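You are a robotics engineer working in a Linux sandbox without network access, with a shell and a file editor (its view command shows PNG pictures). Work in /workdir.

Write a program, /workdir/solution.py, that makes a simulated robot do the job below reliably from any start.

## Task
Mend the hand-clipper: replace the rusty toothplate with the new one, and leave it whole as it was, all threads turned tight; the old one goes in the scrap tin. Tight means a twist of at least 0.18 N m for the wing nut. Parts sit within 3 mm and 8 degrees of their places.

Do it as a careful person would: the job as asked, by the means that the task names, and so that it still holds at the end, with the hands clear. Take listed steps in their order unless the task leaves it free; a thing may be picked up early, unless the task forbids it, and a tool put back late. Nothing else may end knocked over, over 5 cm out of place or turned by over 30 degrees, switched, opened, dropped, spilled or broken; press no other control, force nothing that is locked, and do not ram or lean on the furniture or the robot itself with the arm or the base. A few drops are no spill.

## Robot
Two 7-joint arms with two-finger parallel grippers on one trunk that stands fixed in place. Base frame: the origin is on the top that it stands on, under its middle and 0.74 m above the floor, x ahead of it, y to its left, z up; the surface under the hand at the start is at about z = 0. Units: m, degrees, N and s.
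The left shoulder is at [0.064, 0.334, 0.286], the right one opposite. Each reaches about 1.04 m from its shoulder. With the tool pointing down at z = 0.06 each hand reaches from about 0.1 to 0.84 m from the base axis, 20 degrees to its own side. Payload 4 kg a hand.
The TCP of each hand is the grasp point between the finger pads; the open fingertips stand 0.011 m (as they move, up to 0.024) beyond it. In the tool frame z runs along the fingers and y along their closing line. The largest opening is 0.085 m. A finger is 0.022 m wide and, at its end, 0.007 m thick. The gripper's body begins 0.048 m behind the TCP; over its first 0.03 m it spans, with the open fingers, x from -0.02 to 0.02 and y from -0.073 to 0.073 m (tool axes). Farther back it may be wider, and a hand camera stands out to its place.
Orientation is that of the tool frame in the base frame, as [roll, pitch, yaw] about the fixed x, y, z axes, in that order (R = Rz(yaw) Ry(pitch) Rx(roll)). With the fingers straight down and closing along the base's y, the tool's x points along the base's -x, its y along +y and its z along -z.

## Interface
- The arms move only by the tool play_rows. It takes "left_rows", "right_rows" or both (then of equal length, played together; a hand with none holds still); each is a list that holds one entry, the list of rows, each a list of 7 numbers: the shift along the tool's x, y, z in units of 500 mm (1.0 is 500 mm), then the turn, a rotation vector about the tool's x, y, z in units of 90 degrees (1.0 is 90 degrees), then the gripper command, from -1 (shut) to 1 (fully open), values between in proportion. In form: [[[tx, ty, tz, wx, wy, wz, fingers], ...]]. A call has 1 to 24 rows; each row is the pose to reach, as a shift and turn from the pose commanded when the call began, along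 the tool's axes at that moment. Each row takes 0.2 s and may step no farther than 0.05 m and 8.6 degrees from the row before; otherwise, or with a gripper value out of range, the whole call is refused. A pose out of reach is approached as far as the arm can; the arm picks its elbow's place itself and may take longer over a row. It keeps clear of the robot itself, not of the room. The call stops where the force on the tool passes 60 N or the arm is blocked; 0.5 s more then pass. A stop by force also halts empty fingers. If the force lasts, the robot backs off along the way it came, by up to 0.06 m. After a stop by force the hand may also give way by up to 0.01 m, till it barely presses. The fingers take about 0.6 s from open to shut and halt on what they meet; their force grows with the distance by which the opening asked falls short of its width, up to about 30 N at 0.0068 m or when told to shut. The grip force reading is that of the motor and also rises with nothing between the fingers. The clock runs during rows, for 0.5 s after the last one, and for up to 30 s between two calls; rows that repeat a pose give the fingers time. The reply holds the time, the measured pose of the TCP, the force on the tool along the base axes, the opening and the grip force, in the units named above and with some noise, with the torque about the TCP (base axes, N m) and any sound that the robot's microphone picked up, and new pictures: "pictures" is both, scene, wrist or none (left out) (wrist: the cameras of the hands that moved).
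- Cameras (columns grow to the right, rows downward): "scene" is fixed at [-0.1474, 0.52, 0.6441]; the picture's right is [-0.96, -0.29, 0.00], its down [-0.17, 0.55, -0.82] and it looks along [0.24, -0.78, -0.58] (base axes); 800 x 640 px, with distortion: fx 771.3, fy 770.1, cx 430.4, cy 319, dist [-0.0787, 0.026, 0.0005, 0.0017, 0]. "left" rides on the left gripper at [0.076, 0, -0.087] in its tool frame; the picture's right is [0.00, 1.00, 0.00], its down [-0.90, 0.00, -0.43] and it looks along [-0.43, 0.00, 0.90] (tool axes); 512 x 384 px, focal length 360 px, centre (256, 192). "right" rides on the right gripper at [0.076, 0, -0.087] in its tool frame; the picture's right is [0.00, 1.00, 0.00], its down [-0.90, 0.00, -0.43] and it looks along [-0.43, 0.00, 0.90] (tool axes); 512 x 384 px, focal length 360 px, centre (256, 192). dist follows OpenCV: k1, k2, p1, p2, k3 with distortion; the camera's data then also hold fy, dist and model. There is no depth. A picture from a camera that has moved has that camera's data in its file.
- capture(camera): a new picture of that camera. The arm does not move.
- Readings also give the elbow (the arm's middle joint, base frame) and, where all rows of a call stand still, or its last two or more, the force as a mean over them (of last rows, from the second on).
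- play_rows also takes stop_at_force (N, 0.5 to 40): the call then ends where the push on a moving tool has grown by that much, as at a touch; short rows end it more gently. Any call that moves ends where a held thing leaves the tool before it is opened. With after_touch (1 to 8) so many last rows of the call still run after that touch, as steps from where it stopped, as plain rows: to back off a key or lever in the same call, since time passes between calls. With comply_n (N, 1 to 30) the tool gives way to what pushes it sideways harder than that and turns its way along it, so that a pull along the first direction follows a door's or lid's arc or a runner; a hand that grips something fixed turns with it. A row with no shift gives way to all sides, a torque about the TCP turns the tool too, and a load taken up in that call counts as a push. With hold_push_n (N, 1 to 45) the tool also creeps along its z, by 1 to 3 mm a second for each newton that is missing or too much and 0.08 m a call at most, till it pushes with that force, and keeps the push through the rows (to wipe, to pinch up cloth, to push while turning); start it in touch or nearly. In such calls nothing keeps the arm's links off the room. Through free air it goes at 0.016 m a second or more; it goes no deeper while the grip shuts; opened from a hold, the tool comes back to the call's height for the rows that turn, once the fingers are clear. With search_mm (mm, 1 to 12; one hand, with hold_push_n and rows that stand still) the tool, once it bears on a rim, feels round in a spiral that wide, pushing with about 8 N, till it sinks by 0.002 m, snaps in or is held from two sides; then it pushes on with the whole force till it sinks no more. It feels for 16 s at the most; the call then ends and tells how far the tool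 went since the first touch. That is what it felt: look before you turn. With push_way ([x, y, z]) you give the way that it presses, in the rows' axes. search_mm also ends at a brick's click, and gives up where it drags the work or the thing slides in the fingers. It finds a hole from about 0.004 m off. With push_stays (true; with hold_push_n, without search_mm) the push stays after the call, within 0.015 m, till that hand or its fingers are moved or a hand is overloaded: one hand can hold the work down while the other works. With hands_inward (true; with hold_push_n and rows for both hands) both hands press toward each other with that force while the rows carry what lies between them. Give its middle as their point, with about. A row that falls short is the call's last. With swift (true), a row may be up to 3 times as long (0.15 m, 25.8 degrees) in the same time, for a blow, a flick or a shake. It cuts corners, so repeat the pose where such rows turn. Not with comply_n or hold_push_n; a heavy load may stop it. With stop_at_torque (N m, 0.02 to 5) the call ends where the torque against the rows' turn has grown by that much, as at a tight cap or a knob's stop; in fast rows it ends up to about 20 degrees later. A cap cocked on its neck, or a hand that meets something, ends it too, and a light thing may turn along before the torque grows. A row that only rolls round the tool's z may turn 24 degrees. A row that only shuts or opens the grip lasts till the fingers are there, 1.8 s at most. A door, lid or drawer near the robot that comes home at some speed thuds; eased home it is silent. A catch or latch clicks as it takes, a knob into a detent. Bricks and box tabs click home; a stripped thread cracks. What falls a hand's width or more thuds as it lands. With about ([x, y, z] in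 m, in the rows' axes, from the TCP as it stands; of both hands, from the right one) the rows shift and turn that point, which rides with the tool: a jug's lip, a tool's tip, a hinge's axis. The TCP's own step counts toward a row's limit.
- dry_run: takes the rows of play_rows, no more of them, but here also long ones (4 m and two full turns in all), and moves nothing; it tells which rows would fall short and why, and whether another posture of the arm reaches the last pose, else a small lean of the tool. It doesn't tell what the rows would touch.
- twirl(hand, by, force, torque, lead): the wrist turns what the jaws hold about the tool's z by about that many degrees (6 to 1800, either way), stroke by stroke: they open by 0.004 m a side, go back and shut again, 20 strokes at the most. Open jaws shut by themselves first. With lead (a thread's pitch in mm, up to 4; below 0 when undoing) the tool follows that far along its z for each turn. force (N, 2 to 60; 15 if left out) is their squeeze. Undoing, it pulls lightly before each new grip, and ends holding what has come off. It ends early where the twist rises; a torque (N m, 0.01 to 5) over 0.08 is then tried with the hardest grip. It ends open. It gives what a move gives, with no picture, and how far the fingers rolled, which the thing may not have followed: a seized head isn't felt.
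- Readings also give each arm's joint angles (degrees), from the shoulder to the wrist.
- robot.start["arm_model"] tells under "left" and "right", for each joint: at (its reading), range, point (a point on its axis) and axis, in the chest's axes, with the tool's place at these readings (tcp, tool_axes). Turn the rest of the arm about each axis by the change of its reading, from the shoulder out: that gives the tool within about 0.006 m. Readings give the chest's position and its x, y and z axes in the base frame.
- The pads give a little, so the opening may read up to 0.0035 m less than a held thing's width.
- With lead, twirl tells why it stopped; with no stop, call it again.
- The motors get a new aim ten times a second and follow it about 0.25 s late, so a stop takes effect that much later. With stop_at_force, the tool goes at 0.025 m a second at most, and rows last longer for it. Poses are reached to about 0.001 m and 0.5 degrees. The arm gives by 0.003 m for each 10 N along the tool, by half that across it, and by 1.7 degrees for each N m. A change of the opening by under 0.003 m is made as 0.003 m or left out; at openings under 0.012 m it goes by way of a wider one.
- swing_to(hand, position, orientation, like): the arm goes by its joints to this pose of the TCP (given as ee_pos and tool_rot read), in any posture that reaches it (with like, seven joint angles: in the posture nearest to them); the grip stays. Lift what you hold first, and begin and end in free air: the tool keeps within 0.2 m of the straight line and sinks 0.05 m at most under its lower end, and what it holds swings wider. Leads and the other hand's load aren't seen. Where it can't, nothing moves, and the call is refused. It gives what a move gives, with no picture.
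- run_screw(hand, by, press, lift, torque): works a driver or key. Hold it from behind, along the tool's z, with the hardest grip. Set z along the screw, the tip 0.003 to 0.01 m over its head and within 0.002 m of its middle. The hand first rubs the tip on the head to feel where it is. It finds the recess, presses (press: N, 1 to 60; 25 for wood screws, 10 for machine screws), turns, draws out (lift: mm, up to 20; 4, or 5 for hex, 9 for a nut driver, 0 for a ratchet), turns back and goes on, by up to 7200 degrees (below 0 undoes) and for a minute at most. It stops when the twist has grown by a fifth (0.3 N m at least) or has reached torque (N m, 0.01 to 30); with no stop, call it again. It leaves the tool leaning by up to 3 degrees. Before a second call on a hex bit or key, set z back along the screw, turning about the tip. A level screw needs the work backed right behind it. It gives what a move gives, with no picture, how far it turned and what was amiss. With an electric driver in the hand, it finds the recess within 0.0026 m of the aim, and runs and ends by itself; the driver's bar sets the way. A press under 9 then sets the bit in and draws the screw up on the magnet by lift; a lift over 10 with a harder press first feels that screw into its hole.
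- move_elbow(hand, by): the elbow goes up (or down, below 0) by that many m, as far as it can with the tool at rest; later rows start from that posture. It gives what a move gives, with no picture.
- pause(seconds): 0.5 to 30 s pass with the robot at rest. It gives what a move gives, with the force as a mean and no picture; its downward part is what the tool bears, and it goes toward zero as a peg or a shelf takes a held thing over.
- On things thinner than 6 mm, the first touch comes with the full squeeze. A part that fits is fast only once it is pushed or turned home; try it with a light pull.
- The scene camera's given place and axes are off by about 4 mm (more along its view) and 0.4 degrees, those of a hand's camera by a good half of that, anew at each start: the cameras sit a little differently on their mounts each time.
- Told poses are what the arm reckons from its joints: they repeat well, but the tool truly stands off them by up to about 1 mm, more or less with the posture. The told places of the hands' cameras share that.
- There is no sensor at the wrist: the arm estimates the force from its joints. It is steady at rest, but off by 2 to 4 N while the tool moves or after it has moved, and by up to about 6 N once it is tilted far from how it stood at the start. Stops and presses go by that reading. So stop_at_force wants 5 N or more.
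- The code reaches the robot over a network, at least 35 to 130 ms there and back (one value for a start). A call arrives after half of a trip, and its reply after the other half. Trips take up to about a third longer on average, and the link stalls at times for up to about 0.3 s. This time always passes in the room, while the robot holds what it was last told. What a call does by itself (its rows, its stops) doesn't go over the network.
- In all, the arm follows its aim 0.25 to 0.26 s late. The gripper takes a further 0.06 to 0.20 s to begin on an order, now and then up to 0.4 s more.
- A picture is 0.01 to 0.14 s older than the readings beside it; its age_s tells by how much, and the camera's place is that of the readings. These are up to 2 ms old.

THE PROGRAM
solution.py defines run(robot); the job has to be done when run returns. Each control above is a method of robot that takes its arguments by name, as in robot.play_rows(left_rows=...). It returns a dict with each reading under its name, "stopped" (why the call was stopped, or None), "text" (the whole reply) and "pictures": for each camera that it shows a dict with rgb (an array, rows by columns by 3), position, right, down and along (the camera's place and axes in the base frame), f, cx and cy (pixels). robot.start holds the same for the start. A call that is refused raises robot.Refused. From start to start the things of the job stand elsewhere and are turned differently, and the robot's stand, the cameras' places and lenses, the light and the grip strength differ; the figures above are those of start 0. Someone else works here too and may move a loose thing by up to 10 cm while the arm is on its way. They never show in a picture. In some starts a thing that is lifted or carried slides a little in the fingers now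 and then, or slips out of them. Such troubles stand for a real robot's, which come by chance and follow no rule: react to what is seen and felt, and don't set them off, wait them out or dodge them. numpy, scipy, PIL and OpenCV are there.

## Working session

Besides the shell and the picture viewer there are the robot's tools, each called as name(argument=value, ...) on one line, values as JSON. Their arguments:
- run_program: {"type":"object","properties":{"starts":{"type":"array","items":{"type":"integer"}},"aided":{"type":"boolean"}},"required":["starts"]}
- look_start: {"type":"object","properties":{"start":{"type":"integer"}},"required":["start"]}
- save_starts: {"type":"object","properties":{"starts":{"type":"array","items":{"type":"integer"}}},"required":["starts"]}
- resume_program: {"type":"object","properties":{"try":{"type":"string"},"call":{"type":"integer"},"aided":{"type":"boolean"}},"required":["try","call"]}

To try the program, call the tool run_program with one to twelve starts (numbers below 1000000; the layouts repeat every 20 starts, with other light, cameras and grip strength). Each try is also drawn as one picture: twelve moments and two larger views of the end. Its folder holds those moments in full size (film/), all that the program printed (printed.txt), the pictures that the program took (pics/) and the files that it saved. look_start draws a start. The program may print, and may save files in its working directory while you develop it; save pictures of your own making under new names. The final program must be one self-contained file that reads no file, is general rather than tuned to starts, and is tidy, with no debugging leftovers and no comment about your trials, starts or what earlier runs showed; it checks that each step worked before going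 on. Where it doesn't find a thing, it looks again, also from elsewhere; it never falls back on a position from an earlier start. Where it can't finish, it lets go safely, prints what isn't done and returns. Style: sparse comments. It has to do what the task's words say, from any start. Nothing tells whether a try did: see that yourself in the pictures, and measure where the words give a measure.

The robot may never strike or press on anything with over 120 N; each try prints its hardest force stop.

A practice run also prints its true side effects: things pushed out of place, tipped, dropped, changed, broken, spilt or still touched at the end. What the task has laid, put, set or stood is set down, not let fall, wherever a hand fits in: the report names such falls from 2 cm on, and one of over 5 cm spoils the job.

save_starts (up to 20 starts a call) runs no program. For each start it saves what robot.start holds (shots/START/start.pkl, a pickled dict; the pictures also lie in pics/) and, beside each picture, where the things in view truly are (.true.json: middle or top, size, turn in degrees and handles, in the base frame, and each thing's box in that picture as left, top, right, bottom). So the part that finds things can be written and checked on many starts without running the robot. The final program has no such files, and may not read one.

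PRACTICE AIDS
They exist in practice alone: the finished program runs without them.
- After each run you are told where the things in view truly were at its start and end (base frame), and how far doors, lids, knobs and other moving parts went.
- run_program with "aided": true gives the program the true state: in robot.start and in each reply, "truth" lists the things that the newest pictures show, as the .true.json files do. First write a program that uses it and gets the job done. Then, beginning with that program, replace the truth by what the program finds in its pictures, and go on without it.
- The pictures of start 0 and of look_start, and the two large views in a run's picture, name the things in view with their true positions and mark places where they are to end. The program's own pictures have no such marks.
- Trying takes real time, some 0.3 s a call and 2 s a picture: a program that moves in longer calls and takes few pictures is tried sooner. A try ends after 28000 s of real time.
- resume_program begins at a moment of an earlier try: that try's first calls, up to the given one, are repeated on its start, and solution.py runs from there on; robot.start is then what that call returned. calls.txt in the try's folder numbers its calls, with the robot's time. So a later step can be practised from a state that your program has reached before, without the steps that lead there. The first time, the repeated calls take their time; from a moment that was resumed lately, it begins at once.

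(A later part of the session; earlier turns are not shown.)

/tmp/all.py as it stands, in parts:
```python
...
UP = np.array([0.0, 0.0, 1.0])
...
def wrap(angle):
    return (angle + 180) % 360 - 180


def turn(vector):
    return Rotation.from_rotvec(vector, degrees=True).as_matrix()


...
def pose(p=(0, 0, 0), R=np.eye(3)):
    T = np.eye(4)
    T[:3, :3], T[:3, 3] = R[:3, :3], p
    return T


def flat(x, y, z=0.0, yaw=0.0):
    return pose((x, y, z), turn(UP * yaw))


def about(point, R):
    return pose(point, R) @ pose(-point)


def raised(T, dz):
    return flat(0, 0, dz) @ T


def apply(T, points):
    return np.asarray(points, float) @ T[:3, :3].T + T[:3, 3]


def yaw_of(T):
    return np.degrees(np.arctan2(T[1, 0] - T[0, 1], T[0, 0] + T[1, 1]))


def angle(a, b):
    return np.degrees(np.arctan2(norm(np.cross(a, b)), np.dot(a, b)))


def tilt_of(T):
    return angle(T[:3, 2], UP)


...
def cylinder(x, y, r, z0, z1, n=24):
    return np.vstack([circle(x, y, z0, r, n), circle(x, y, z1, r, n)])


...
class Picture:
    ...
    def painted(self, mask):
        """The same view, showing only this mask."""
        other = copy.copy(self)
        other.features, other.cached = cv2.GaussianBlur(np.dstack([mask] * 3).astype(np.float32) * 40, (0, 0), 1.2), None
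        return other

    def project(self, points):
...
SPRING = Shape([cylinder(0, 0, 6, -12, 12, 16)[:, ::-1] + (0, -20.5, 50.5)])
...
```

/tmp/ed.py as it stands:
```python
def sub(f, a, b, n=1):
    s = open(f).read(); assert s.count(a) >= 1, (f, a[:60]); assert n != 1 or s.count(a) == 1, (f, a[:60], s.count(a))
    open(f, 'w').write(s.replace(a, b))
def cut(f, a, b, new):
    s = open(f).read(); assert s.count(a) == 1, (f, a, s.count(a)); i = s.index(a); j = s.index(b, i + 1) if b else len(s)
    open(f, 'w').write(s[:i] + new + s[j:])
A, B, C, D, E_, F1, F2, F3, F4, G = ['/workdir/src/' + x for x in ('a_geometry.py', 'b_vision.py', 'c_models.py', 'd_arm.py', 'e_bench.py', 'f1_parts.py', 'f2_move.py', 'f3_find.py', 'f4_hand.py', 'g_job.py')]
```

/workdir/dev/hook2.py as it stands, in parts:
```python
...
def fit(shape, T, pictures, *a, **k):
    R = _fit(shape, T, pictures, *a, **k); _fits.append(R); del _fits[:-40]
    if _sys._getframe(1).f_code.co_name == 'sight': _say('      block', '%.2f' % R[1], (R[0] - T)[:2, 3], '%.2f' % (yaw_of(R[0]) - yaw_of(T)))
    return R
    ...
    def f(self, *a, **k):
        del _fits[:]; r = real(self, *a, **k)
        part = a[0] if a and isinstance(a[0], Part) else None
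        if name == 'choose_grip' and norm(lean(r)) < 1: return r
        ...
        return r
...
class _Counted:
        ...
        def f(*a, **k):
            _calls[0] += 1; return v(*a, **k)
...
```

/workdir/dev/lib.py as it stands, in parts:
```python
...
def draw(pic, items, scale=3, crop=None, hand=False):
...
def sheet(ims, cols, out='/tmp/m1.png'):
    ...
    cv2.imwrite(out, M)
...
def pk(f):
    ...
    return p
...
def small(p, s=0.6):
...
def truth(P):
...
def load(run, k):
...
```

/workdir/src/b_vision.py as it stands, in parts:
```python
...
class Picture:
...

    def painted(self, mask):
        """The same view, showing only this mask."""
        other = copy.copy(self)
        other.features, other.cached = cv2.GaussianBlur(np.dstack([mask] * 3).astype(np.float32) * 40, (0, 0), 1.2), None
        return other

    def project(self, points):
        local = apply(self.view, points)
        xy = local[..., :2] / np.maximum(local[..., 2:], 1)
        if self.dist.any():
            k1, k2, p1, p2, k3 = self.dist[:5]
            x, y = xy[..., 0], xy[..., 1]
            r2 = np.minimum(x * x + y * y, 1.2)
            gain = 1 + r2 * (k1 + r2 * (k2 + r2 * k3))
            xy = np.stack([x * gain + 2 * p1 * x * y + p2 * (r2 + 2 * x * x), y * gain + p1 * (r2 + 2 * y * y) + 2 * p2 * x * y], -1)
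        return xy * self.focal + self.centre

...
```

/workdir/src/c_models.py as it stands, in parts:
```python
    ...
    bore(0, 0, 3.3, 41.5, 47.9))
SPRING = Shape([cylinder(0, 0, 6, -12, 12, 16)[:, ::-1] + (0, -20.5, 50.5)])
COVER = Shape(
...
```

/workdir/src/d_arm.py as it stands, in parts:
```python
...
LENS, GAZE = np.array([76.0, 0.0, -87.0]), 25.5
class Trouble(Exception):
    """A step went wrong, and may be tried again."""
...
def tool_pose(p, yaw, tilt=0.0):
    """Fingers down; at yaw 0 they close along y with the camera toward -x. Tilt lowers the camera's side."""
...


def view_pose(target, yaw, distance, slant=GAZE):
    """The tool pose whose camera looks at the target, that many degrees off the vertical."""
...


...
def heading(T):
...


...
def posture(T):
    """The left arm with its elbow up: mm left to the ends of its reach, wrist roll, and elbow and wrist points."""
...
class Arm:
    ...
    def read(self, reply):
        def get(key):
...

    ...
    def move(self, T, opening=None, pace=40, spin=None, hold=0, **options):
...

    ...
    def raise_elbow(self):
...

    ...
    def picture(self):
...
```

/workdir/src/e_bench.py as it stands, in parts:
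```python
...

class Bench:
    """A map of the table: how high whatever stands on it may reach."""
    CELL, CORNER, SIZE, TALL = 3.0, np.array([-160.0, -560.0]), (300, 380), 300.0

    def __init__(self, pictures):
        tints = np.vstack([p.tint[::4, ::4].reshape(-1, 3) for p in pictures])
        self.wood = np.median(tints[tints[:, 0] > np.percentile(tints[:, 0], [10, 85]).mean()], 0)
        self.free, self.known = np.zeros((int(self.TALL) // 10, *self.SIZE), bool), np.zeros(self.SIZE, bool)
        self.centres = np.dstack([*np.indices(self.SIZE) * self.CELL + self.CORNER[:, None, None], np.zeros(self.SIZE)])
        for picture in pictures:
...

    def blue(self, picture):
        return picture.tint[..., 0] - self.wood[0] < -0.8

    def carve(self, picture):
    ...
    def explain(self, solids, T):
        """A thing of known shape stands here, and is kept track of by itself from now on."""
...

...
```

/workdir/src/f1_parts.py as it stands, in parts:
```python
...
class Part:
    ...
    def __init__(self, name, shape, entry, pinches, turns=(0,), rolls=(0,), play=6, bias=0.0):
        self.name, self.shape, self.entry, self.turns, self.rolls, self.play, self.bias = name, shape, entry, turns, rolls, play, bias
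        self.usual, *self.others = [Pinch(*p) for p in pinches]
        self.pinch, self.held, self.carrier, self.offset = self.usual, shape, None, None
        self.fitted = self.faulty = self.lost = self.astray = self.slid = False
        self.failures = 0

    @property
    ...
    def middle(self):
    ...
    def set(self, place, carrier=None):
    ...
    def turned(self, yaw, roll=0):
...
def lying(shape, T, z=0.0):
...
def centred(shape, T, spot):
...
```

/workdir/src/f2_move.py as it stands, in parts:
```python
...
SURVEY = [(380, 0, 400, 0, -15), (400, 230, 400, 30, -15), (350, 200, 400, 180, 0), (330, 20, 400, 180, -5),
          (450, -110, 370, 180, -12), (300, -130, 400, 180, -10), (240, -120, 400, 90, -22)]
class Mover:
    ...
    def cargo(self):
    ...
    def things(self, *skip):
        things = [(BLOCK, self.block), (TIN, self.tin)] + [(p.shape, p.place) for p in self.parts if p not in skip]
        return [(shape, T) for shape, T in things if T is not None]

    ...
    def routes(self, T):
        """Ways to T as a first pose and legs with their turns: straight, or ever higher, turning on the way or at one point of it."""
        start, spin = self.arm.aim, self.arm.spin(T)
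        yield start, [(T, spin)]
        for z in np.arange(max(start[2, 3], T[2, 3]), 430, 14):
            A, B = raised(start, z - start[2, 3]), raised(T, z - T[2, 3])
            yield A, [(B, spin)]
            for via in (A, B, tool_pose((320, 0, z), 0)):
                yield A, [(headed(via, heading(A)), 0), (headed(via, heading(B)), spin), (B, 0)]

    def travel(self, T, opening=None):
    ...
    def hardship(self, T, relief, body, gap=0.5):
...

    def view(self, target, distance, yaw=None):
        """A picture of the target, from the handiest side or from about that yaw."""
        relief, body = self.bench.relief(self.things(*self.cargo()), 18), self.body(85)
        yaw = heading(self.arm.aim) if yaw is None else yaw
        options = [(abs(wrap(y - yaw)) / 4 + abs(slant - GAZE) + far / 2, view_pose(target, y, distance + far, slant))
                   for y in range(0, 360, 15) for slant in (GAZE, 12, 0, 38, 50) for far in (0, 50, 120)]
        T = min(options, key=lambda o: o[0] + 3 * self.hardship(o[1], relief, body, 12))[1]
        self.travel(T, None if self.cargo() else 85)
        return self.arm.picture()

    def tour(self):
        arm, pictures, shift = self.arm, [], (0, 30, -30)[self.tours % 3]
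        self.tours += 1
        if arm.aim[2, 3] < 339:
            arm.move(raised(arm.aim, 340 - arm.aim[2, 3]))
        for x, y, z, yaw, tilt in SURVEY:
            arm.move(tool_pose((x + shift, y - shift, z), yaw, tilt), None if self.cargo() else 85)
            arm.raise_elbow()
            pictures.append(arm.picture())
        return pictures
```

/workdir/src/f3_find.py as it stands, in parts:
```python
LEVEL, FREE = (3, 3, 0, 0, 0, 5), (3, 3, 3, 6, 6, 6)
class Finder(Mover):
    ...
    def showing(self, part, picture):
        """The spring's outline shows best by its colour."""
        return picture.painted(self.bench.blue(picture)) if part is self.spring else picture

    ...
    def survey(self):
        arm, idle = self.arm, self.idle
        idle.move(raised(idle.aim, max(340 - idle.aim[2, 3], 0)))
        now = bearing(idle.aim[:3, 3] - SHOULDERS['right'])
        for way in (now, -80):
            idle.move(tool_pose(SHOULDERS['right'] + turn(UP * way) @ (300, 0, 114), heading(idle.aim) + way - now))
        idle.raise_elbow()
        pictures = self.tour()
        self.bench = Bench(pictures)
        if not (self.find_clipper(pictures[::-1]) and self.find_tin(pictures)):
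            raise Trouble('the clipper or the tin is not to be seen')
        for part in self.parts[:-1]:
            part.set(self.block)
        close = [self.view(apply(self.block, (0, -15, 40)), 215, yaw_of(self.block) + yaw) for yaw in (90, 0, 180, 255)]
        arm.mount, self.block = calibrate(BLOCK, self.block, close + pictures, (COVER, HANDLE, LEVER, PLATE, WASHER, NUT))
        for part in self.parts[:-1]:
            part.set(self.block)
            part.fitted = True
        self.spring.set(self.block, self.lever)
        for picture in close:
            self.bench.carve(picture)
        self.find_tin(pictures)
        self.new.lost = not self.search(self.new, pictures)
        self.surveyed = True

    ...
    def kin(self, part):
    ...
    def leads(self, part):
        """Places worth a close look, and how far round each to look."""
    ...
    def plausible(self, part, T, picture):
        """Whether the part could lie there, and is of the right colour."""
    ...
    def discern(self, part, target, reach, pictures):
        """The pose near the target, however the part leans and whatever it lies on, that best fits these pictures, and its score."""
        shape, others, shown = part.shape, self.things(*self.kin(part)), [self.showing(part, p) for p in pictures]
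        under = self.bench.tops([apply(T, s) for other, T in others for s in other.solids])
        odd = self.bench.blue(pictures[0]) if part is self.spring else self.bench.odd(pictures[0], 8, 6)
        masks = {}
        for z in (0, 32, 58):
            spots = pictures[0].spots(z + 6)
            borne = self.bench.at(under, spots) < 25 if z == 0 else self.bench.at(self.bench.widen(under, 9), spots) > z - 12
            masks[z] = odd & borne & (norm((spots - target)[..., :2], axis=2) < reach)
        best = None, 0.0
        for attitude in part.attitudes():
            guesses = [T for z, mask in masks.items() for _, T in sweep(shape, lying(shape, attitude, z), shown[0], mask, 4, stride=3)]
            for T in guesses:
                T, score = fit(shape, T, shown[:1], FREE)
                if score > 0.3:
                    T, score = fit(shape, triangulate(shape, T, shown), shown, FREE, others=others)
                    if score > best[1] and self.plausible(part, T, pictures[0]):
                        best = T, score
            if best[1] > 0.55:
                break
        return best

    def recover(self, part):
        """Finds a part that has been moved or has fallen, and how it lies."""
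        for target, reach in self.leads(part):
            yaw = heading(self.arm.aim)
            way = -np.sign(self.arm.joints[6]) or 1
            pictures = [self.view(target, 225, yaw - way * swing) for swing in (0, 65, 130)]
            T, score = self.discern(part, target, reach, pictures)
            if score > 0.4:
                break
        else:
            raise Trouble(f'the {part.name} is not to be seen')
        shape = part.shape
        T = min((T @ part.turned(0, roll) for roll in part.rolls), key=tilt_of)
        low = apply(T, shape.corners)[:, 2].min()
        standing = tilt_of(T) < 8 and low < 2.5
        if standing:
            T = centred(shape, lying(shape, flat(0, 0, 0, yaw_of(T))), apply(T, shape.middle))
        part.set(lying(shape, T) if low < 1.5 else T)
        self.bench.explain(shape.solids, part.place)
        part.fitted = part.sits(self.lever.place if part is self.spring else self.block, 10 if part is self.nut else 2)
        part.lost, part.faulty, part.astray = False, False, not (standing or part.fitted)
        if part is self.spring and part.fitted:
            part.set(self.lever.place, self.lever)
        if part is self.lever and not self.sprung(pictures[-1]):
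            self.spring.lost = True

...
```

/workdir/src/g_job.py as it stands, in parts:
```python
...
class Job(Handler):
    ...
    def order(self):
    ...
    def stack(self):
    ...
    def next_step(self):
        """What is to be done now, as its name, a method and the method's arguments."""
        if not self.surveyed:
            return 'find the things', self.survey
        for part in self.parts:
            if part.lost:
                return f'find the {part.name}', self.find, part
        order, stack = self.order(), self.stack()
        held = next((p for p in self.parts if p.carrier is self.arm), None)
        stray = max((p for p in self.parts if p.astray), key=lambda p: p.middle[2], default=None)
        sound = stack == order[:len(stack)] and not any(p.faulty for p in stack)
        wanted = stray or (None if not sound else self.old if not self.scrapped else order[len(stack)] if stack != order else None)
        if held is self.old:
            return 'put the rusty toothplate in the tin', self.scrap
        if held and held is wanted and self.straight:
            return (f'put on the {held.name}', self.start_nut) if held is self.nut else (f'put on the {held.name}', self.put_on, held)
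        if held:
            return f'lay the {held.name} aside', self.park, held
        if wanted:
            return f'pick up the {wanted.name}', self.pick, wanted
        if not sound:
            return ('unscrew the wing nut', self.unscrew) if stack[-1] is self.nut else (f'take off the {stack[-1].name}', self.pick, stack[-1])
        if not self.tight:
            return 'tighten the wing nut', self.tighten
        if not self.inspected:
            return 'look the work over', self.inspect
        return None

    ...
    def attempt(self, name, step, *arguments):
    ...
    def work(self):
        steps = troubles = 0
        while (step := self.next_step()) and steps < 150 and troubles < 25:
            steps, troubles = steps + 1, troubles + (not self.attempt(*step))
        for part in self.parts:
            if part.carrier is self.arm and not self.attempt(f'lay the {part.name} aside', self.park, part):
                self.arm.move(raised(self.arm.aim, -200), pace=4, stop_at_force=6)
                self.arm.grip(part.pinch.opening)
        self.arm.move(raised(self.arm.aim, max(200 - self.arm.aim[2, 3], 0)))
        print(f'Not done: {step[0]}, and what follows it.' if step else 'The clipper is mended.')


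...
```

```bash
cd /workdir; cat > /tmp/a1.py <<'E'
exec(open('/workdir/dev/lib.py').read())
P=[pk(f'024_start23/{n:03d}') for n in (101,102,103,104,106,107,108,119,120,121,133,134)]
sheet([small(p,0.7) for p in P],4)
print([ (t['name'],t['centre'],t['yaw'],t['tilt'],t.get('size')) for t in truth(P).values() if 'spring' in t['name']])
E
python /tmp/a1.py; grep -n "discern.*spring" runs/024_start23/log.txt | cut -c1-230 | head -20; grep -n "DROP" runs/024_start23/log.txt
```

```text
[('coil spring', [0.42, -0.388, 0.006], 122.0, 57, [0.024, 0.012, 0.012])]
132:      discern #108 spring [ 419.63 -388.41    8.  ] 28.41640786499874 score 0.23 cpu 1 [ 422.94 -390.43    3.04] yaw 140 tilt 59 ([0.42, -0.388, 0.006], 122.0, 57, [-0.002, 0.014])
133:      discern #111 spring [ 326.24 -260.69   20.  ] 130 score 0.00 cpu 0 ([0.42, -0.388, 0.006], 122.0, 57, [-0.002, 0.014])
135:      discern #121 spring [ 419.77 -387.49    8.  ] 28.41640786499874 score 0.21 cpu 1 [ 411.17 -386.45   12.1 ] yaw 67 tilt 85 ([0.42, -0.388, 0.006], 122.0, 57, [-0.002, 0.014])
136:      discern #124 spring [ 290.34 -260.39   30.  ] 130 score 0.00 cpu 0 ([0.42, -0.388, 0.006], 122.0, 57, [-0.002, 0.014])
137:      discern #127 spring [279.67  17.52   0.  ] 80 score 0.00 cpu 0 ([0.42, -0.388, 0.006], 122.0, 57, [-0.002, 0.014])
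144:      discern #135 spring [ 420.18 -388.5     8.  ] 28.41640786499874 score 0.40 cpu 1 [ 416.51 -387.92    7.85] yaw -12 tilt 82 ([0.42, -0.388, 0.006], 122.0, 57, [-0.002, 0.014])
161:      discern #143 spring [ 418.77 -387.92    8.  ] 28.41640786499874 score 0.28 cpu 1 [ 410.85 -384.25   13.39] yaw 19 tilt 58 ([0.42, -0.388, 0.006], 122.0, 57, [-0.002, 0.014])
162:      discern #146 spring [ 416.51 -387.92   13.  ] 130 score 0.39 cpu 1 [ 417.9  -388.15    6.3 ] yaw -29 tilt 97 ([0.42, -0.388, 0.006], 122.0, 57, [-0.002, 0.014])
164:      discern #156 spring [ 417.6  -384.29    8.  ] 28.41640786499874 score 0.25 cpu 1 [ 418.13 -389.09    5.7 ] yaw 118 tilt 64 ([0.42, -0.388, 0.006], 122.0, 57, [-0.002, 0.014])
165:      discern #159 spring [ 290.34 -260.39   30.  ] 130 score 0.00 cpu 0 ([0.42, -0.388, 0.006], 122.0, 57, [-0.002, 0.014])
166:      discern #162 spring [279.67  17.52   0.  ] 80 score 0.00 cpu 0 ([0.42, -0.388, 0.006], 122.0, 57, [-0.002, 0.014])
170:      discern #166 spring [ 418.7  -387.78    8.  ] 28.41640786499874 score 0.38 cpu 1 [ 422.7  -390.2     2.92] yaw -48 tilt 33 ([0.42, -0.388, 0.006], 122.0, 57, [-0.002, 0.014])
171:      discern #169 spring [ 416.51 -387.92   13.  ] 130 score 0.36 cpu 1 [ 406.98 -385.72   15.89] yaw -16 tilt 82 ([0.42, -0.388, 0.006], 122.0, 57, [-0.002, 0.014])
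173:      discern #179 spring [ 419.94 -388.03    8.  ] 28.41640786499874 score 0.25 cpu 1 [ 418.99 -387.3     7.45] yaw -80 tilt 109 ([0.42, -0.388, 0.006], 122.0, 57, [-0.002, 0.014])
174:      discern #182 spring [ 290.34 -260.39   30.  ] 130 score 0.00 cpu 0 ([0.42, -0.388, 0.006], 122.0, 57, [-0.002, 0.014])
175:      discern #185 spring [279.67  17.52   0.  ] 80 score 0.00 cpu 0 ([0.42, -0.388, 0.006], 122.0, 57, [-0.002, 0.014])
180:      discern #189 spring [ 418.37 -388.26    8.  ] 28.41640786499874 score 0.33 cpu 2 [ 423.29 -390.2     2.93] yaw 180 tilt 142 ([0.42, -0.388, 0.006], 122.0, 57, [-0.002, 0.014])
181:      discern #192 spring [ 416.51 -387.92   13.  ] 130 score 0.40 cpu 1 [ 417.71 -389.08    7.  ] yaw -41 tilt 26 ([0.42, -0.388, 0.006], 122.0, 57, [-0.002, 0.014])
183:      discern #202 spring [ 419.84 -387.62    8.  ] 28.41640786499874 score 0.27 cpu 1 [ 423.28 -390.89    3.26] yaw 127 tilt 58 ([0.42, -0.388, 0.006], 122.0, 57, [-0.002, 0.014])
184:      discern #205 spring [ 290.34 -260.39   30.  ] 130 score 0.00 cpu 0 ([0.42, -0.388, 0.006], 122.0, 57, [-0.002, 0.014])
1:=== DROP cover (10, -12) 84 0 0 0
54:=== DROP nut (53, -40) 75 0 0 0
76:=== DROP washer (24, -20) 60 0 0 0
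96:=== DROP new (-54, -45) 70 0 0 0
120:=== DROP lever (45, -70) 70 0 20 0
208:=== DROP handle (-8, -50) 86 0 10 0
```

View /tmp/m1.png

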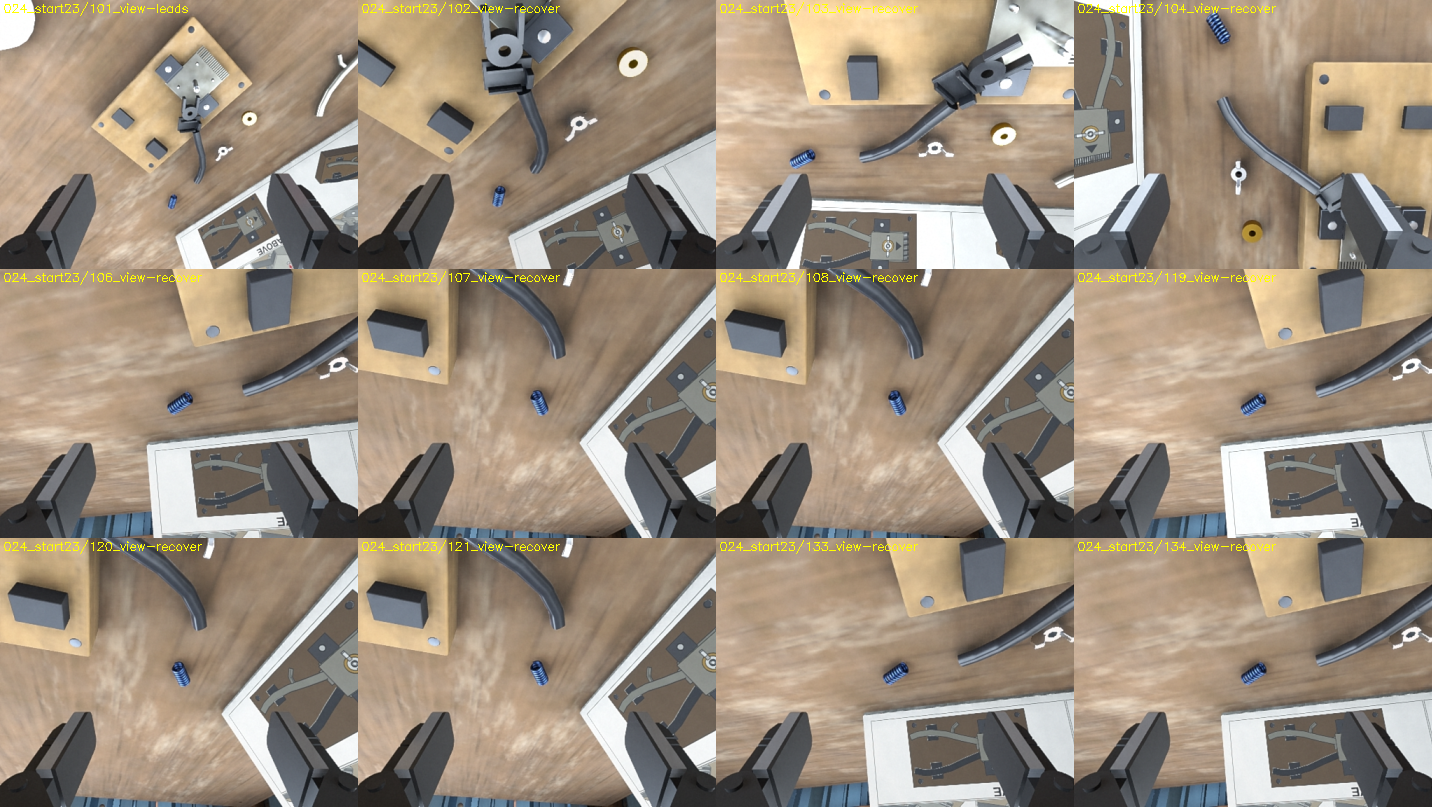

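```bash
cd /workdir; cat > /tmp/a1.py <<'E'
exec(open('/workdir/dev/lib.py').read())
job=load('024_start23',int(sorted(glob.glob('/workdir/runs/024_start23/state*.sv'))[5][-5:-3]))
P=[pk(f'024_start23/{n:03d}') for n in (102,103,104,106,107,133)]
T=pose((420,-388,6),turn(UP*122))@pose(-SPRING.middle)
ims=[]
for p in P:
    ims.append(draw(p,[(SPRING,T)],4,(56,56)))
for p in P:
    q=copy.copy(p); m=job.bench.blue(p); q.rgb=(np.dstack([m]*3)*200).astype(np.uint8); ims.append(draw(q,[(SPRING,T)],4,(56,56)))
for p in P:
    q=copy.copy(p); m=np.clip(-(p.tint[...,0]-job.bench.wood[0])*150,0,255); q.rgb=(np.dstack([m]*3)).astype(np.uint8); ims.append(draw(q,[(SPRING,T)],4,(56,56)))
sheet(ims,6)
E
python /tmp/a1.py
```

```text
(no output)
```

View /tmp/m1.png

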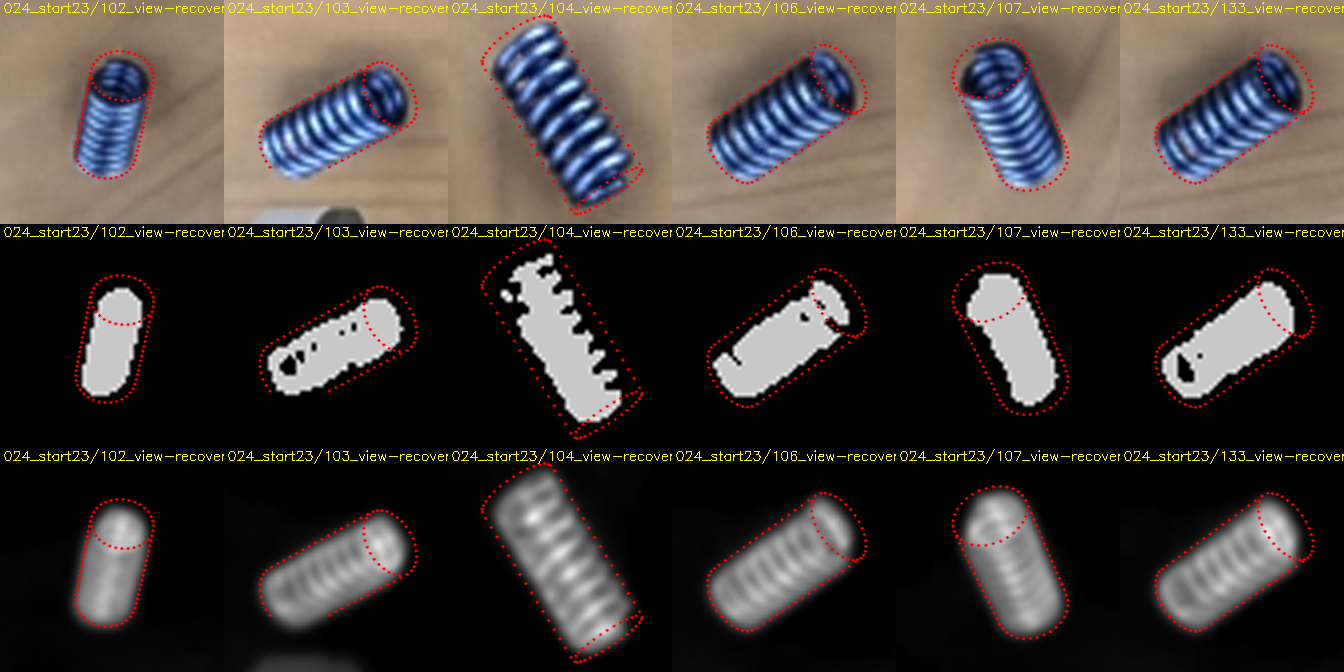

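```bash
cd /workdir; cat > /tmp/e.py <<'E'
exec(open('/tmp/ed.py').read())
cut(B,"    def painted(self, mask):","    def project(",'''    def painted(self, shade):
        """The same view, showing only this shade."""
        other = copy.copy(self)
        other.features, other.cached = cv2.GaussianBlur(np.dstack([shade] * 3) * 60, (0, 0), 0.8), None
        return other

''')
sub(E_,'''    def blue(self, picture):
        return picture.tint[..., 0] - self.wood[0] < -0.8
''','''    def blueness(self, picture):
        return cv2.morphologyEx(np.clip(self.wood[0] - picture.tint[..., 0], 0, 1).astype(np.float32), cv2.MORPH_CLOSE, np.ones((5, 5), np.uint8))

    def blue(self, picture):
        return self.blueness(picture) > 0.8
''')
sub(F3,"picture.painted(self.bench.blue(picture))","picture.painted(self.bench.blueness(picture))")
E
python /tmp/e.py
cat > /tmp/a2.py <<'E'
exec(open('/workdir/dev/lib.py').read())
def restore(job, st):
    by = {p.name: p for p in job.parts}; by['arm'] = job.arm
    job.block, job.tin = st['block'], st['tin']
    for p in job.parts:
        place, c, p.fitted = st['parts'][p.name]
        if place is not None: p.set(place, by.get(c))
def redo(f, job):
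    d = pickle.load(open(f, 'rb')); run = f.split('/')[-2]; restore(job, d['state'])
    P = [pk(f'{run}/{n:03d}') for n in range(d['count'] - 2, d['count'] + 1)]
    part = next(p for p in job.parts if p.name == d['name']); t0 = time.process_time()
    T, score = job.discern(part, d['target'], d['reach'], P)
    tr = [t for t in truth(P).values() if t['name'].endswith(part.name)]
    print(f[-24:], part.name, 'old %.2f new %.2f' % (d['score'], score), 'cpu %.0f' % (time.process_time() - t0), *([] if T is None else [apply(T, part.shape.middle), 'yaw %.0f tilt %.0f' % (yaw_of(T), tilt_of(T)), 'x-axis', T[:3, 0]]), *[(t['centre'], t['yaw'], t['tilt']) for t in tr])
    return part, T, P
if __name__ == '__main__':
  job=load('024_start23',int(sorted(glob.glob('/workdir/runs/024_start23/state*.sv'))[5][-5:-3]))
  for n in (108,121,135,143,146,156,166,169,179):
    redo(f'/workdir/runs/024_start23/discern{n:03d}.dc', job)
E
python /tmp/a2.py
```

```text
24_start23/discern108.dc spring old 0.23 new 0.49 cpu 3 [ 419.68 -387.68    6.75] yaw 120 tilt 12 x-axis [-0.5   0.85  0.15] ([0.42, -0.388, 0.006], 122.0, 57)
24_start23/discern121.dc spring old 0.21 new 0.46 cpu 2 [ 419.51 -388.21    6.72] yaw -62 tilt 52 x-axis [ 0.51 -0.85 -0.11] ([0.42, -0.388, 0.006], 122.0, 57)
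24_start23/discern135.dc spring old 0.40 new 0.59 cpu 1 [ 423.04 -389.76    4.33] yaw -48 tilt 14 x-axis [ 0.66 -0.71 -0.23] ([0.42, -0.388, 0.006], 122.0, 57)
24_start23/discern143.dc spring old 0.28 new 0.58 cpu 1 [ 422.95 -389.61    3.68] yaw 130 tilt 13 x-axis [-0.64  0.74  0.21] ([0.42, -0.388, 0.006], 122.0, 57)
24_start23/discern146.dc spring old 0.39 new 0.59 cpu 1 [ 423.83 -389.66    3.5 ] yaw -51 tilt 28 x-axis [ 0.66 -0.72 -0.21] ([0.42, -0.388, 0.006], 122.0, 57)
24_start23/discern156.dc spring old 0.25 new 0.36 cpu 2 [ 419.07 -386.26    9.3 ] yaw -62 tilt 24 x-axis [ 0.4  -0.84 -0.36] ([0.42, -0.388, 0.006], 122.0, 57)
24_start23/discern166.dc spring old 0.38 new 0.55 cpu 2 [ 421.6  -389.25    5.11] yaw 56 tilt 165 x-axis [ 0.64 -0.74 -0.2 ] ([0.42, -0.388, 0.006], 122.0, 57)
24_start23/discern169.dc spring old 0.36 new 0.61 cpu 0 [ 422.8  -389.53    4.59] yaw -48 tilt 19 x-axis [ 0.67 -0.71 -0.23] ([0.42, -0.388, 0.006], 122.0, 57)
24_start23/discern179.dc spring old 0.25 new 0.49 cpu 2 [ 419.41 -387.8     7.  ] yaw -62 tilt 36 x-axis [ 0.51 -0.85 -0.15] ([0.42, -0.388, 0.006], 122.0, 57)
```

```bash
cd /workdir; cat > /tmp/a3.py <<'E'
__name__='x'
exec(open('/tmp/a2.py').read())
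job=load('024_start23',int(sorted(glob.glob('/workdir/runs/024_start23/state*.sv'))[5][-5:-3]))
for f in sorted(glob.glob('/workdir/runs/02[34]_start23/discern*.dc'))[:26]:
    part,T,P=redo(f,job)
    if T is None: continue
    shape=part.shape; shown=[job.showing(part,p) for p in P]; others=job.things(*job.kin(part))
    T = min((T @ part.turned(0, roll) for roll in part.rolls), key=tilt_of)
    level, rival = fit(shape, centred(shape, lying(shape, flat(0, 0, 0, yaw_of(T))), apply(T, shape.middle)), shown, LEVEL, others=others)
    tw=[fit(shape,T@about(shape.middle,turn(180*a)),shown,FREE,others=others) for a in np.eye(3)]
    print('      level %.2f'%rival, apply(level,shape.middle), 'yaw %.0f'%yaw_of(level), 'low %.1f tilt %.0f'%(apply(T,shape.corners)[:,2].min(),tilt_of(T)), 'twins', ['%.2f t%.0f'%(s,tilt_of(S)) for S,s in tw])
E
python /tmp/a3.py 2>&1 | cut -c1-210
```

```text
23_start23/discern043.dc head cover old 0.64 new 0.64 cpu 43 [ 294.46 -230.41   59.74] yaw 2 tilt 64 x-axis [ 0.44  0.04 -0.89] ([0.294, -0.23, 0.06], 5.0, 63)
      level 0.00 [ 294.46 -230.41   11.  ] yaw 2 low 34.5 tilt 64 twins ['0.40 t117', '0.41 t117', '0.52 t64']
24_start23/discern043.dc head cover old 0.41 new 0.41 cpu 89 [ 288.43 -229.62   59.53] yaw -26 tilt 117 x-axis [-0.43  0.16  0.89] ([0.288, -0.229, 0.06], -20.0, 63)
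      level 0.00 [ 288.43 -229.62   11.  ] yaw -26 low 34.6 tilt 117 twins ['0.51 t64', '0.60 t64', '0.40 t117']
24_start23/discern050.dc head cover old 0.63 new 0.63 cpu 6 [395.11 124.94  10.52] yaw 113 tilt 180 x-axis [-0.99 -0.11  0.  ] ([0.395, 0.125, 0.011], -173.0, 180)
      level 0.13 [395.16 125.2   11.  ] yaw 114 low -0.5 tilt 180 twins ['0.48 t1', '0.45 t0', '0.49 t179']
24_start23/discern057.dc head cover old 0.56 new 0.56 cpu 13 [391.89 124.35  28.18] yaw 157 tilt 90 x-axis [-0.92  0.4   0.  ] ([0.392, 0.125, 0.029], 157.0, 90)
      level 0.12 [392.53 125.97  11.  ] yaw 158 low -0.4 tilt 90 twins ['0.42 t90', '0.34 t90', '0.44 t90']
24_start23/discern068.dc wing nut old 0.59 new 0.59 cpu 1 [ 343.13 -256.18   39.88] yaw 179 tilt 0 x-axis [-1.    0.02  0.01] ([0.343, -0.256, 0.04], -1.0, 0)
      level 0.06 [ 341.33 -255.1     9.3 ] yaw -179 low 30.5 tilt 0 twins ['0.24 t177', '0.24 t177', '0.59 t0']
24_start23/discern079.dc washer old 0.70 new 0.70 cpu 1 [ 314.77 -233.89   41.63] yaw -105 tilt 1 x-axis [-0.26 -0.97  0.01] ([0.315, -0.234, 0.041], -8.0, 0)
      level 0.00 [ 314.77 -233.89    3.9 ] yaw -105 low 37.6 tilt 1 twins ['0.70 t180', '0.70 t180', '0.70 t0']
24_start23/discern090.dc new toothplate old 0.50 new 0.50 cpu 14 [ 223.1  -261.09   22.15] yaw -0 tilt 64 x-axis [0.44 0.01 0.9 ] ([0.223, -0.26, 0.022], 0.0, 64)
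      level 0.09 [ 224.51 -260.66    7.  ] yaw 7 low -0.1 tilt 64 twins ['0.10 t114', '0.15 t114', '0.37 t64']
24_start23/discern097.dc new toothplate old 0.64 new 0.64 cpu 1 [501.67  80.19   8.09] yaw 58 tilt 0 x-axis [ 0.53  0.85 -0.01] ([0.501, 0.08, 0.007], 58.0, 0)
      level 0.61 [501.33  80.26   7.  ] yaw 58 low 0.9 tilt 0 twins ['0.48 t163', '0.53 t174', '0.54 t3']
24_start23/discern104.dc finger lever old 0.62 new 0.62 cpu 10 [ 357.85 -280.94   31.23] yaw 42 tilt 22 x-axis [ 0.69  0.67 -0.27] ([0.357, -0.28, 0.031], 44.0, 22)
      level 0.25 [ 355.83 -280.15    5.4 ] yaw 42 low 1.2 tilt 22 twins ['0.06 t159', '0.08 t156', '0.11 t26']
24_start23/discern108.dc spring old 0.23 new 0.49 cpu 2 [ 419.68 -387.68    6.75] yaw 120 tilt 12 x-axis [-0.5   0.85  0.15] ([0.42, -0.388, 0.006], 122.0, 57)
      level 0.38 [ 419.73 -387.88    6.  ] yaw 121 low -0.9 tilt 8 twins ['0.49 t170', '0.49 t170', '0.49 t10']
24_start23/discern111.dc spring old 0.00 new 0.00 cpu 0 ([0.42, -0.388, 0.006], 122.0, 57)
24_start23/discern121.dc spring old 0.21 new 0.46 cpu 2 [ 419.51 -388.21    6.72] yaw -62 tilt 52 x-axis [ 0.51 -0.85 -0.11] ([0.42, -0.388, 0.006], 122.0, 57)
      level 0.38 [ 419.86 -388.85    6.  ] yaw -59 low -0.6 tilt 7 twins ['0.46 t167', '0.46 t167', '0.46 t13']
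24_start23/discern124.dc spring old 0.00 new 0.00 cpu 0 ([0.42, -0.388, 0.006], 122.0, 57)
24_start23/discern127.dc spring old 0.00 new 0.00 cpu 0 ([0.42, -0.388, 0.006], 122.0, 57)
24_start23/discern131.dc finger lever old 0.60 new 0.60 cpu 15 [ 357.71 -280.66   30.97] yaw 42 tilt 22 x-axis [ 0.69  0.67 -0.26] ([0.357, -0.28, 0.031], 44.0, 22)
      level 0.36 [ 356.6  -278.39    5.4 ] yaw 41 low 1.0 tilt 22 twins ['0.05 t160', '0.07 t157', '0.09 t23']
24_start23/discern135.dc spring old 0.40 new 0.59 cpu 1 [ 423.04 -389.76    4.33] yaw -48 tilt 14 x-axis [ 0.66 -0.71 -0.23] ([0.42, -0.388, 0.006], 122.0, 57)
      level 0.40 [ 421.63 -389.42    6.  ] yaw -54 low -4.2 tilt 13 twins ['0.66 t164', '0.66 t164', '0.66 t16']
24_start23/discern143.dc spring old 0.28 new 0.58 cpu 1 [ 422.95 -389.61    3.68] yaw 130 tilt 13 x-axis [-0.64  0.74  0.21] ([0.42, -0.388, 0.006], 122.0, 57)
      level 0.40 [ 421.21 -389.35    6.  ] yaw 126 low -4.7 tilt 12 twins ['0.57 t166', '0.57 t166', '0.57 t14']
24_start23/discern146.dc spring old 0.39 new 0.59 cpu 1 [ 423.83 -389.66    3.5 ] yaw -51 tilt 28 x-axis [ 0.66 -0.72 -0.21] ([0.42, -0.388, 0.006], 122.0, 57)
      level 0.41 [ 421.46 -389.12    6.  ] yaw -53 low -4.9 tilt 12 twins ['0.63 t167', '0.63 t167', '0.63 t13']
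24_start23/discern156.dc spring old 0.25 new 0.36 cpu 2 [ 419.07 -386.26    9.3 ] yaw -62 tilt 24 x-axis [ 0.4  -0.84 -0.36] ([0.42, -0.388, 0.006], 122.0, 57)
      level 0.33 [ 419.02 -387.49    6.  ] yaw -61 low -0.6 tilt 21 twins ['0.36 t160', '0.36 t160', '0.36 t20']
24_start23/discern159.dc spring old 0.00 new 0.00 cpu 0 ([0.42, -0.388, 0.006], 122.0, 57)
24_start23/discern162.dc spring old 0.00 new 0.00 cpu 0 ([0.42, -0.388, 0.006], 122.0, 57)
24_start23/discern166.dc spring old 0.38 new 0.55 cpu 2 [ 421.6  -389.25    5.11] yaw 56 tilt 165 x-axis [ 0.64 -0.74 -0.2 ] ([0.42, -0.388, 0.006], 122.0, 57)
      level 0.39 [ 421.35 -389.4     6.  ] yaw -54 low -3.2 tilt 12 twins ['0.54 t168', '0.54 t168', '0.54 t12']
24_start23/discern169.dc spring old 0.36 new 0.61 cpu 0 [ 422.8  -389.53    4.59] yaw -48 tilt 19 x-axis [ 0.67 -0.71 -0.23] ([0.42, -0.388, 0.006], 122.0, 57)
      level 0.41 [ 421.72 -389.22    6.  ] yaw -54 low -4.0 tilt 14 twins ['0.62 t168', '0.62 t168', '0.62 t12']
24_start23/discern179.dc spring old 0.25 new 0.49 cpu 2 [ 419.41 -387.8     7.  ] yaw -62 tilt 36 x-axis [ 0.51 -0.85 -0.15] ([0.42, -0.388, 0.006], 122.0, 57)
      level 0.38 [ 419.35 -387.79    6.  ] yaw -59 low -0.7 tilt 9 twins ['0.49 t167', '0.49 t167', '0.49 t13']
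24_start23/discern182.dc spring old 0.00 new 0.00 cpu 0 ([0.42, -0.388, 0.006], 122.0, 57)
24_start23/discern185.dc spring old 0.00 new 0.00 cpu 0 ([0.42, -0.388, 0.006], 122.0, 57)
```

```bash
cd /workdir; cat > /tmp/e.py <<'E'
exec(open('/tmp/ed.py').read())
sub(C,"cylinder(0, 0, 6, -12, 12, 16)","cylinder(0, 0, 5.7, -11.6, 11.6, 16)")
sub(F1,"        self.failures = 0\n","        self.failures = self.searches = 0\n")
sub(F2,"for p in self.parts if p not in skip]","for p in self.parts if p not in skip and not p.lost]")
sub(E_,'''class Bench:
    """A map''','''def uplifted(T, z):
    """T raised toward the height z, as far as the left arm reaches."""
    least = min(posture(T)[0], 0)
    while T[2, 3] < z - 0.1 and posture(raised(T, 5))[0] > least:
        T = raised(T, min(z - T[2, 3], 5))
    return T


class Bench:
    """A map''')
sub(F2,"A, B = raised(start, z - start[2, 3]), raised(T, z - T[2, 3])","A, B = uplifted(start, z), uplifted(T, z)")
cut(F2,"    def view(self, target","    def tour(",'''    def view(self, target, distance, yaw=None, taken=()):
        """A picture of the target, from the handiest side or from about that yaw, and unlike those already taken."""
        relief, body = self.bench.relief(self.things(*self.cargo()), 18), self.body(85)
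        yaw = heading(self.arm.aim) if yaw is None else yaw
        options = [(abs(wrap(y - yaw)) / 4 + abs(slant - GAZE) + far / 2, view_pose(target, y, distance + far, slant))
                   for y in range(0, 360, 15) for slant in (GAZE, 12, 0, 38, 50) for far in (0, 50, 120)]
        options = [(cost + sum(3 * max(22 - angle(apply(T, LENS) - target, p.eye - target), 0) for p in taken), T) for cost, T in options]
        T = min(options, key=lambda o: o[0] + 3 * self.hardship(o[1], relief, body, 12))[1]
        self.travel(T, None if self.cargo() else 85)
        return self.arm.picture()

''')
cut(F2,"    def tour(self):",None,'''    def tour(self):
        arm, pictures, shift = self.arm, [], (0, 30, -30)[self.tours % 3]
        self.tours += 1
        if self.bench:
            self.travel(tool_pose((380, 0, 400), heading(arm.aim)))
        for x, y, z, yaw, tilt in SURVEY:
            arm.move(tool_pose((x + shift, y - shift, z), yaw, tilt), None if self.cargo() else 85)
            arm.raise_elbow()
            pictures.append(arm.picture())
        return pictures
''')
sub(F3,'''        idle.raise_elbow()
''','''        idle.raise_elbow()
        arm.move(uplifted(arm.aim, 340))
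''')
sub(F3,'''            if best[1] > 0.55:
                break
        return best
''','''            if best[1] > 0.55:
                break
        if best[0] is None:
            return best
        twins = [fit(shape, best[0] @ about(shape.middle, turn(180 * axis)), shown, FREE, others=others) for axis in np.eye(3)]
        return max([best] + [f for f in twins if self.plausible(part, f[0], pictures[0])], key=lambda f: f[1])
''')
cut(F3,"    def recover(self, part):","        self.bench.explain(shape.solids, part.place)",'''    def recover(self, part):
        """Finds a part that has been moved or has fallen, and how it lies."""
        for target, reach in self.leads(part):
            yaw, way, pictures = heading(self.arm.aim), np.sign(self.arm.joints[6]) or 1, []
            for swing in (0, 65, 130):
                pictures.append(self.view(target, 225, yaw + way * swing, pictures))
            T, score = self.discern(part, target, reach, pictures)
            if score > 0.4:
                break
        else:
            part.searches += 1
            raise Trouble(f'the {part.name} is not to be seen')
        shape, part.searches = part.shape, 0
        T = min((T @ part.turned(0, roll) for roll in part.rolls), key=tilt_of)
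        low = apply(T, shape.corners)[:, 2].min()
        standing = tilt_of(T) < (25 if part is self.spring else 8) and low < 2.5
        if standing:
            T = centred(shape, lying(shape, flat(0, 0, 0, yaw_of(T))), apply(T, shape.middle))
            T = fit(shape, T, [self.showing(part, p) for p in pictures], LEVEL, others=self.things(*self.kin(part)))[0]
        part.set(lying(shape, T) if low < 1.5 else T)
''')
cut(G,"        for part in self.parts:\n            if part.lost:","        sound = ",'''        order, stack = self.order(), self.stack()
        held = next((p for p in self.parts if p.carrier is self.arm), None)
        lost = min((p for p in self.parts if p.lost), key=lambda p: p.searches, default=None)
        stray = max((p for p in self.parts if p.astray and not p.lost), key=lambda p: p.middle[2], default=None)
        if lost and not (lost.searches and (held or stray)):
            return f'find the {lost.name}', self.find, lost
''')
cut(G,"        steps = troubles = 0","        for part in self.parts:\n            if part.carrier is self.arm and not",'''        failed = []
        for _ in range(150):
            step = self.next_step()
            if not step or failed.count(step[0]) >= 6 or len(failed) >= 25:
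                break
            if not self.attempt(*step):
                failed.append(step[0])
''')
E
python /tmp/e.py; python /tmp/a3.py 2>&1 | grep -v "new 0.00" | cut -c1-170 | grep -A1 "spring\|043"; cat dev/dry.py
```

```text
23_start23/discern043.dc head cover old 0.64 new 0.64 cpu 45 [ 294.46 -230.41   59.74] yaw 2 tilt 64 x-axis [ 0.44  0.04 -0.89] ([0.294, -0.23, 0.06], 5.0, 63)
      level 0.00 [ 294.46 -230.41   11.  ] yaw 2 low 34.5 tilt 64 twins ['0.40 t117', '0.41 t117', '0.52 t64']
24_start23/discern043.dc head cover old 0.41 new 0.60 cpu 91 [ 288.44 -229.46   59.6 ] yaw -22 tilt 64 x-axis [ 0.42 -0.15 -0.9 ] ([0.288, -0.229, 0.06], -20.0, 63)
      level 0.00 [ 288.44 -229.46   11.  ] yaw -22 low 34.5 tilt 64 twins ['0.40 t117', '0.42 t118', '0.51 t64']
--
24_start23/discern108.dc spring old 0.23 new 0.59 cpu 1 [ 419.84 -387.83    6.61] yaw -60 tilt 4 x-axis [ 0.5  -0.86 -0.07] ([0.42, -0.388, 0.006], 122.0, 57)
      level 0.52 [ 420.31 -388.96    5.7 ] yaw -60 low 0.1 tilt 4 twins ['0.59 t176', '0.59 t176', '0.59 t4']
24_start23/discern121.dc spring old 0.21 new 0.57 cpu 1 [ 419.66 -388.23    6.64] yaw -59 tilt 8 x-axis [ 0.51 -0.86 -0.05] ([0.42, -0.388, 0.006], 122.0, 57)
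      level 0.49 [ 420.12 -389.21    5.7 ] yaw -60 low 0.3 tilt 4 twins ['0.57 t176', '0.57 t176', '0.57 t4']
--
24_start23/discern135.dc spring old 0.40 new 0.69 cpu 1 [ 425.09 -389.98    2.56] yaw -53 tilt 11 x-axis [ 0.6  -0.79 -0.13] ([0.42, -0.388, 0.006], 122.0, 57)
      level 0.58 [ 421.56 -388.92    5.7 ] yaw -57 low -4.6 tilt 8 twins ['0.68 t174', '0.68 t174', '0.68 t6']
24_start23/discern143.dc spring old 0.28 new 0.67 cpu 1 [ 421.96 -389.14    4.74] yaw 127 tilt 8 x-axis [-0.59  0.79  0.13] ([0.42, -0.388, 0.006], 122.0, 57)
      level 0.58 [ 421.03 -388.74    5.7 ] yaw 123 low -2.4 tilt 8 twins ['0.66 t170', '0.66 t170', '0.66 t10']
24_start23/discern146.dc spring old 0.39 new 0.62 cpu 1 [ 418.33 -388.24    8.46] yaw -20 tilt 132 x-axis [ 0.66 -0.72 -0.21] ([0.42, -0.388, 0.006], 122.0, 57)
      level 0.59 [ 421.35 -388.56    5.7 ] yaw -56 low 0.4 tilt 12 twins ['0.67 t168', '0.67 t168', '0.67 t12']
24_start23/discern156.dc spring old 0.25 new 0.50 cpu 2 [ 419.27 -388.05    6.56] yaw 136 tilt 154 x-axis [-0.5   0.86  0.06] ([0.42, -0.388, 0.006], 122.0, 57)
      level 0.48 [ 419.42 -388.56    5.7 ] yaw 121 low 0.1 tilt 4 twins ['0.50 t176', '0.50 t176', '0.50 t4']
24_start23/discern166.dc spring old 0.38 new 0.65 cpu 1 [ 421.   -388.93    5.72] yaw -53 tilt 8 x-axis [ 0.59 -0.8  -0.12] ([0.42, -0.388, 0.006], 122.0, 57)
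      level 0.59 [ 421.2  -388.92    5.7 ] yaw -58 low -1.3 tilt 7 twins ['0.65 t173', '0.65 t173', '0.65 t7']
24_start23/discern169.dc spring old 0.36 new 0.68 cpu 1 [ 425.03 -389.81    2.71] yaw -139 tilt 169 x-axis [-0.61  0.78  0.13] ([0.42, -0.388, 0.006], 122.0, 57)
      level 0.59 [ 421.66 -388.79    5.7 ] yaw 124 low -4.5 tilt 8 twins ['0.68 t170', '0.68 t170', '0.68 t10']
24_start23/discern179.dc spring old 0.25 new 0.60 cpu 1 [ 419.58 -388.02    6.83] yaw 120 tilt 8 x-axis [-0.5   0.86  0.08] ([0.42, -0.388, 0.006], 122.0, 57)
      level 0.49 [ 420.09 -389.23    5.7 ] yaw 120 low 0.2 tilt 5 twins ['0.59 t175', '0.59 t175', '0.59 t5']
exec(open('/workdir/dev/lib.py').read())
def dry(r, verbose=False, tweak=None):
    global fit, imprint
    job = load(r, 1); P = [pk(f) for f in sorted(glob.glob(f'/workdir/runs/{r}/*.pk'))[:11]]
    T, pts = leaflet_pts(truth(P)['clipper leaflet']); X = apply(T, pts)
    from scipy.spatial import cKDTree; tree = cKDTree(X)
    arm = job.arm; real = arm.play
    def play(poses, openings=None, **o):
        who = sys._getframe(2).f_code.co_name
        up = {'set_down': 7, 'press': 2, 'entries': 11 if job.nut.carrier else 0}.get(who, 0) if o.get('stop_at_force') == 5 else 0
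        real([raised(P, up) for P in poses], openings)
        if openings and openings[-1] == 0: arm.width = job.cur.pinch.width - 0.7
        return 'touch' if up else None
    arm.play = play; job.limber = arm.raise_elbow = lambda: None; arm.picture = lambda: None; arm.twist = lambda: 0
    job.spot = lambda *a: True; job.regard = job.sight = lambda *a: None; job.showing = lambda *a: None; job.find_tin = lambda *a: True
    def check_tin(): job.view(job.tin[:3, 3], 260); job.scrapped = True
    job.check_tin = check_tin
    job.comes_off = lambda: job.nut.fitted
    def tighten():
        job.grasp_nut(job.window()); job.tight = True; job.let_go(job.nut); job.nut.set(job.block)
    job.tighten = tighten
    fit = lambda shape, T, *a, **k: (T, 1); imprint = lambda s, *a: s
    if tweak: tweak(job)
    out = []; t0 = time.time()
    for k in range(60):
        step = job.next_step()
        if not step: break
        job.cur = step[2] if len(step) > 2 else job.nut; n = len(job.path); arm.joints[6] = posture(arm.aim)[1]
        ok = job.attempt(*step); path = job.path[n:]
        gap = min(tree.query(apply(P, hand_points(40)))[0].min() for P in path[::2]) if path else 99
        out.append((step[0], ok, gap, max([P[2, 3] for P in path] or [0]), max([strain(P) for P in path] or [0])))
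        if verbose: print(k, *[round(v) if isinstance(v, float) else v for v in out[-1]], job.cur.middle.round(), 'tilt %.0f' % tilt_of(job.cur.place), 'lean', lean(arm.aim).round(), 'h %.0f' % heading(arm.aim))
    print(r, 'steps', len(out), 'troubles', sum(not o[1] for o in out), 'gap %.0f' % min(o[2] for o in out), min(out, key=lambda o: o[2])[0], '| top', [round(o[3]) for o in out if 'lay' in o[0] or 'put on' in o[0]], 'strain %.0f' % max(o[4] for o in out), 'cpu %.0f' % (time.time() - t0))
    return job
if __name__ == '__main__' and len(sys.argv) > 1:
    for r in sys.argv[1:]: dry(r, len(sys.argv) == 2)
```

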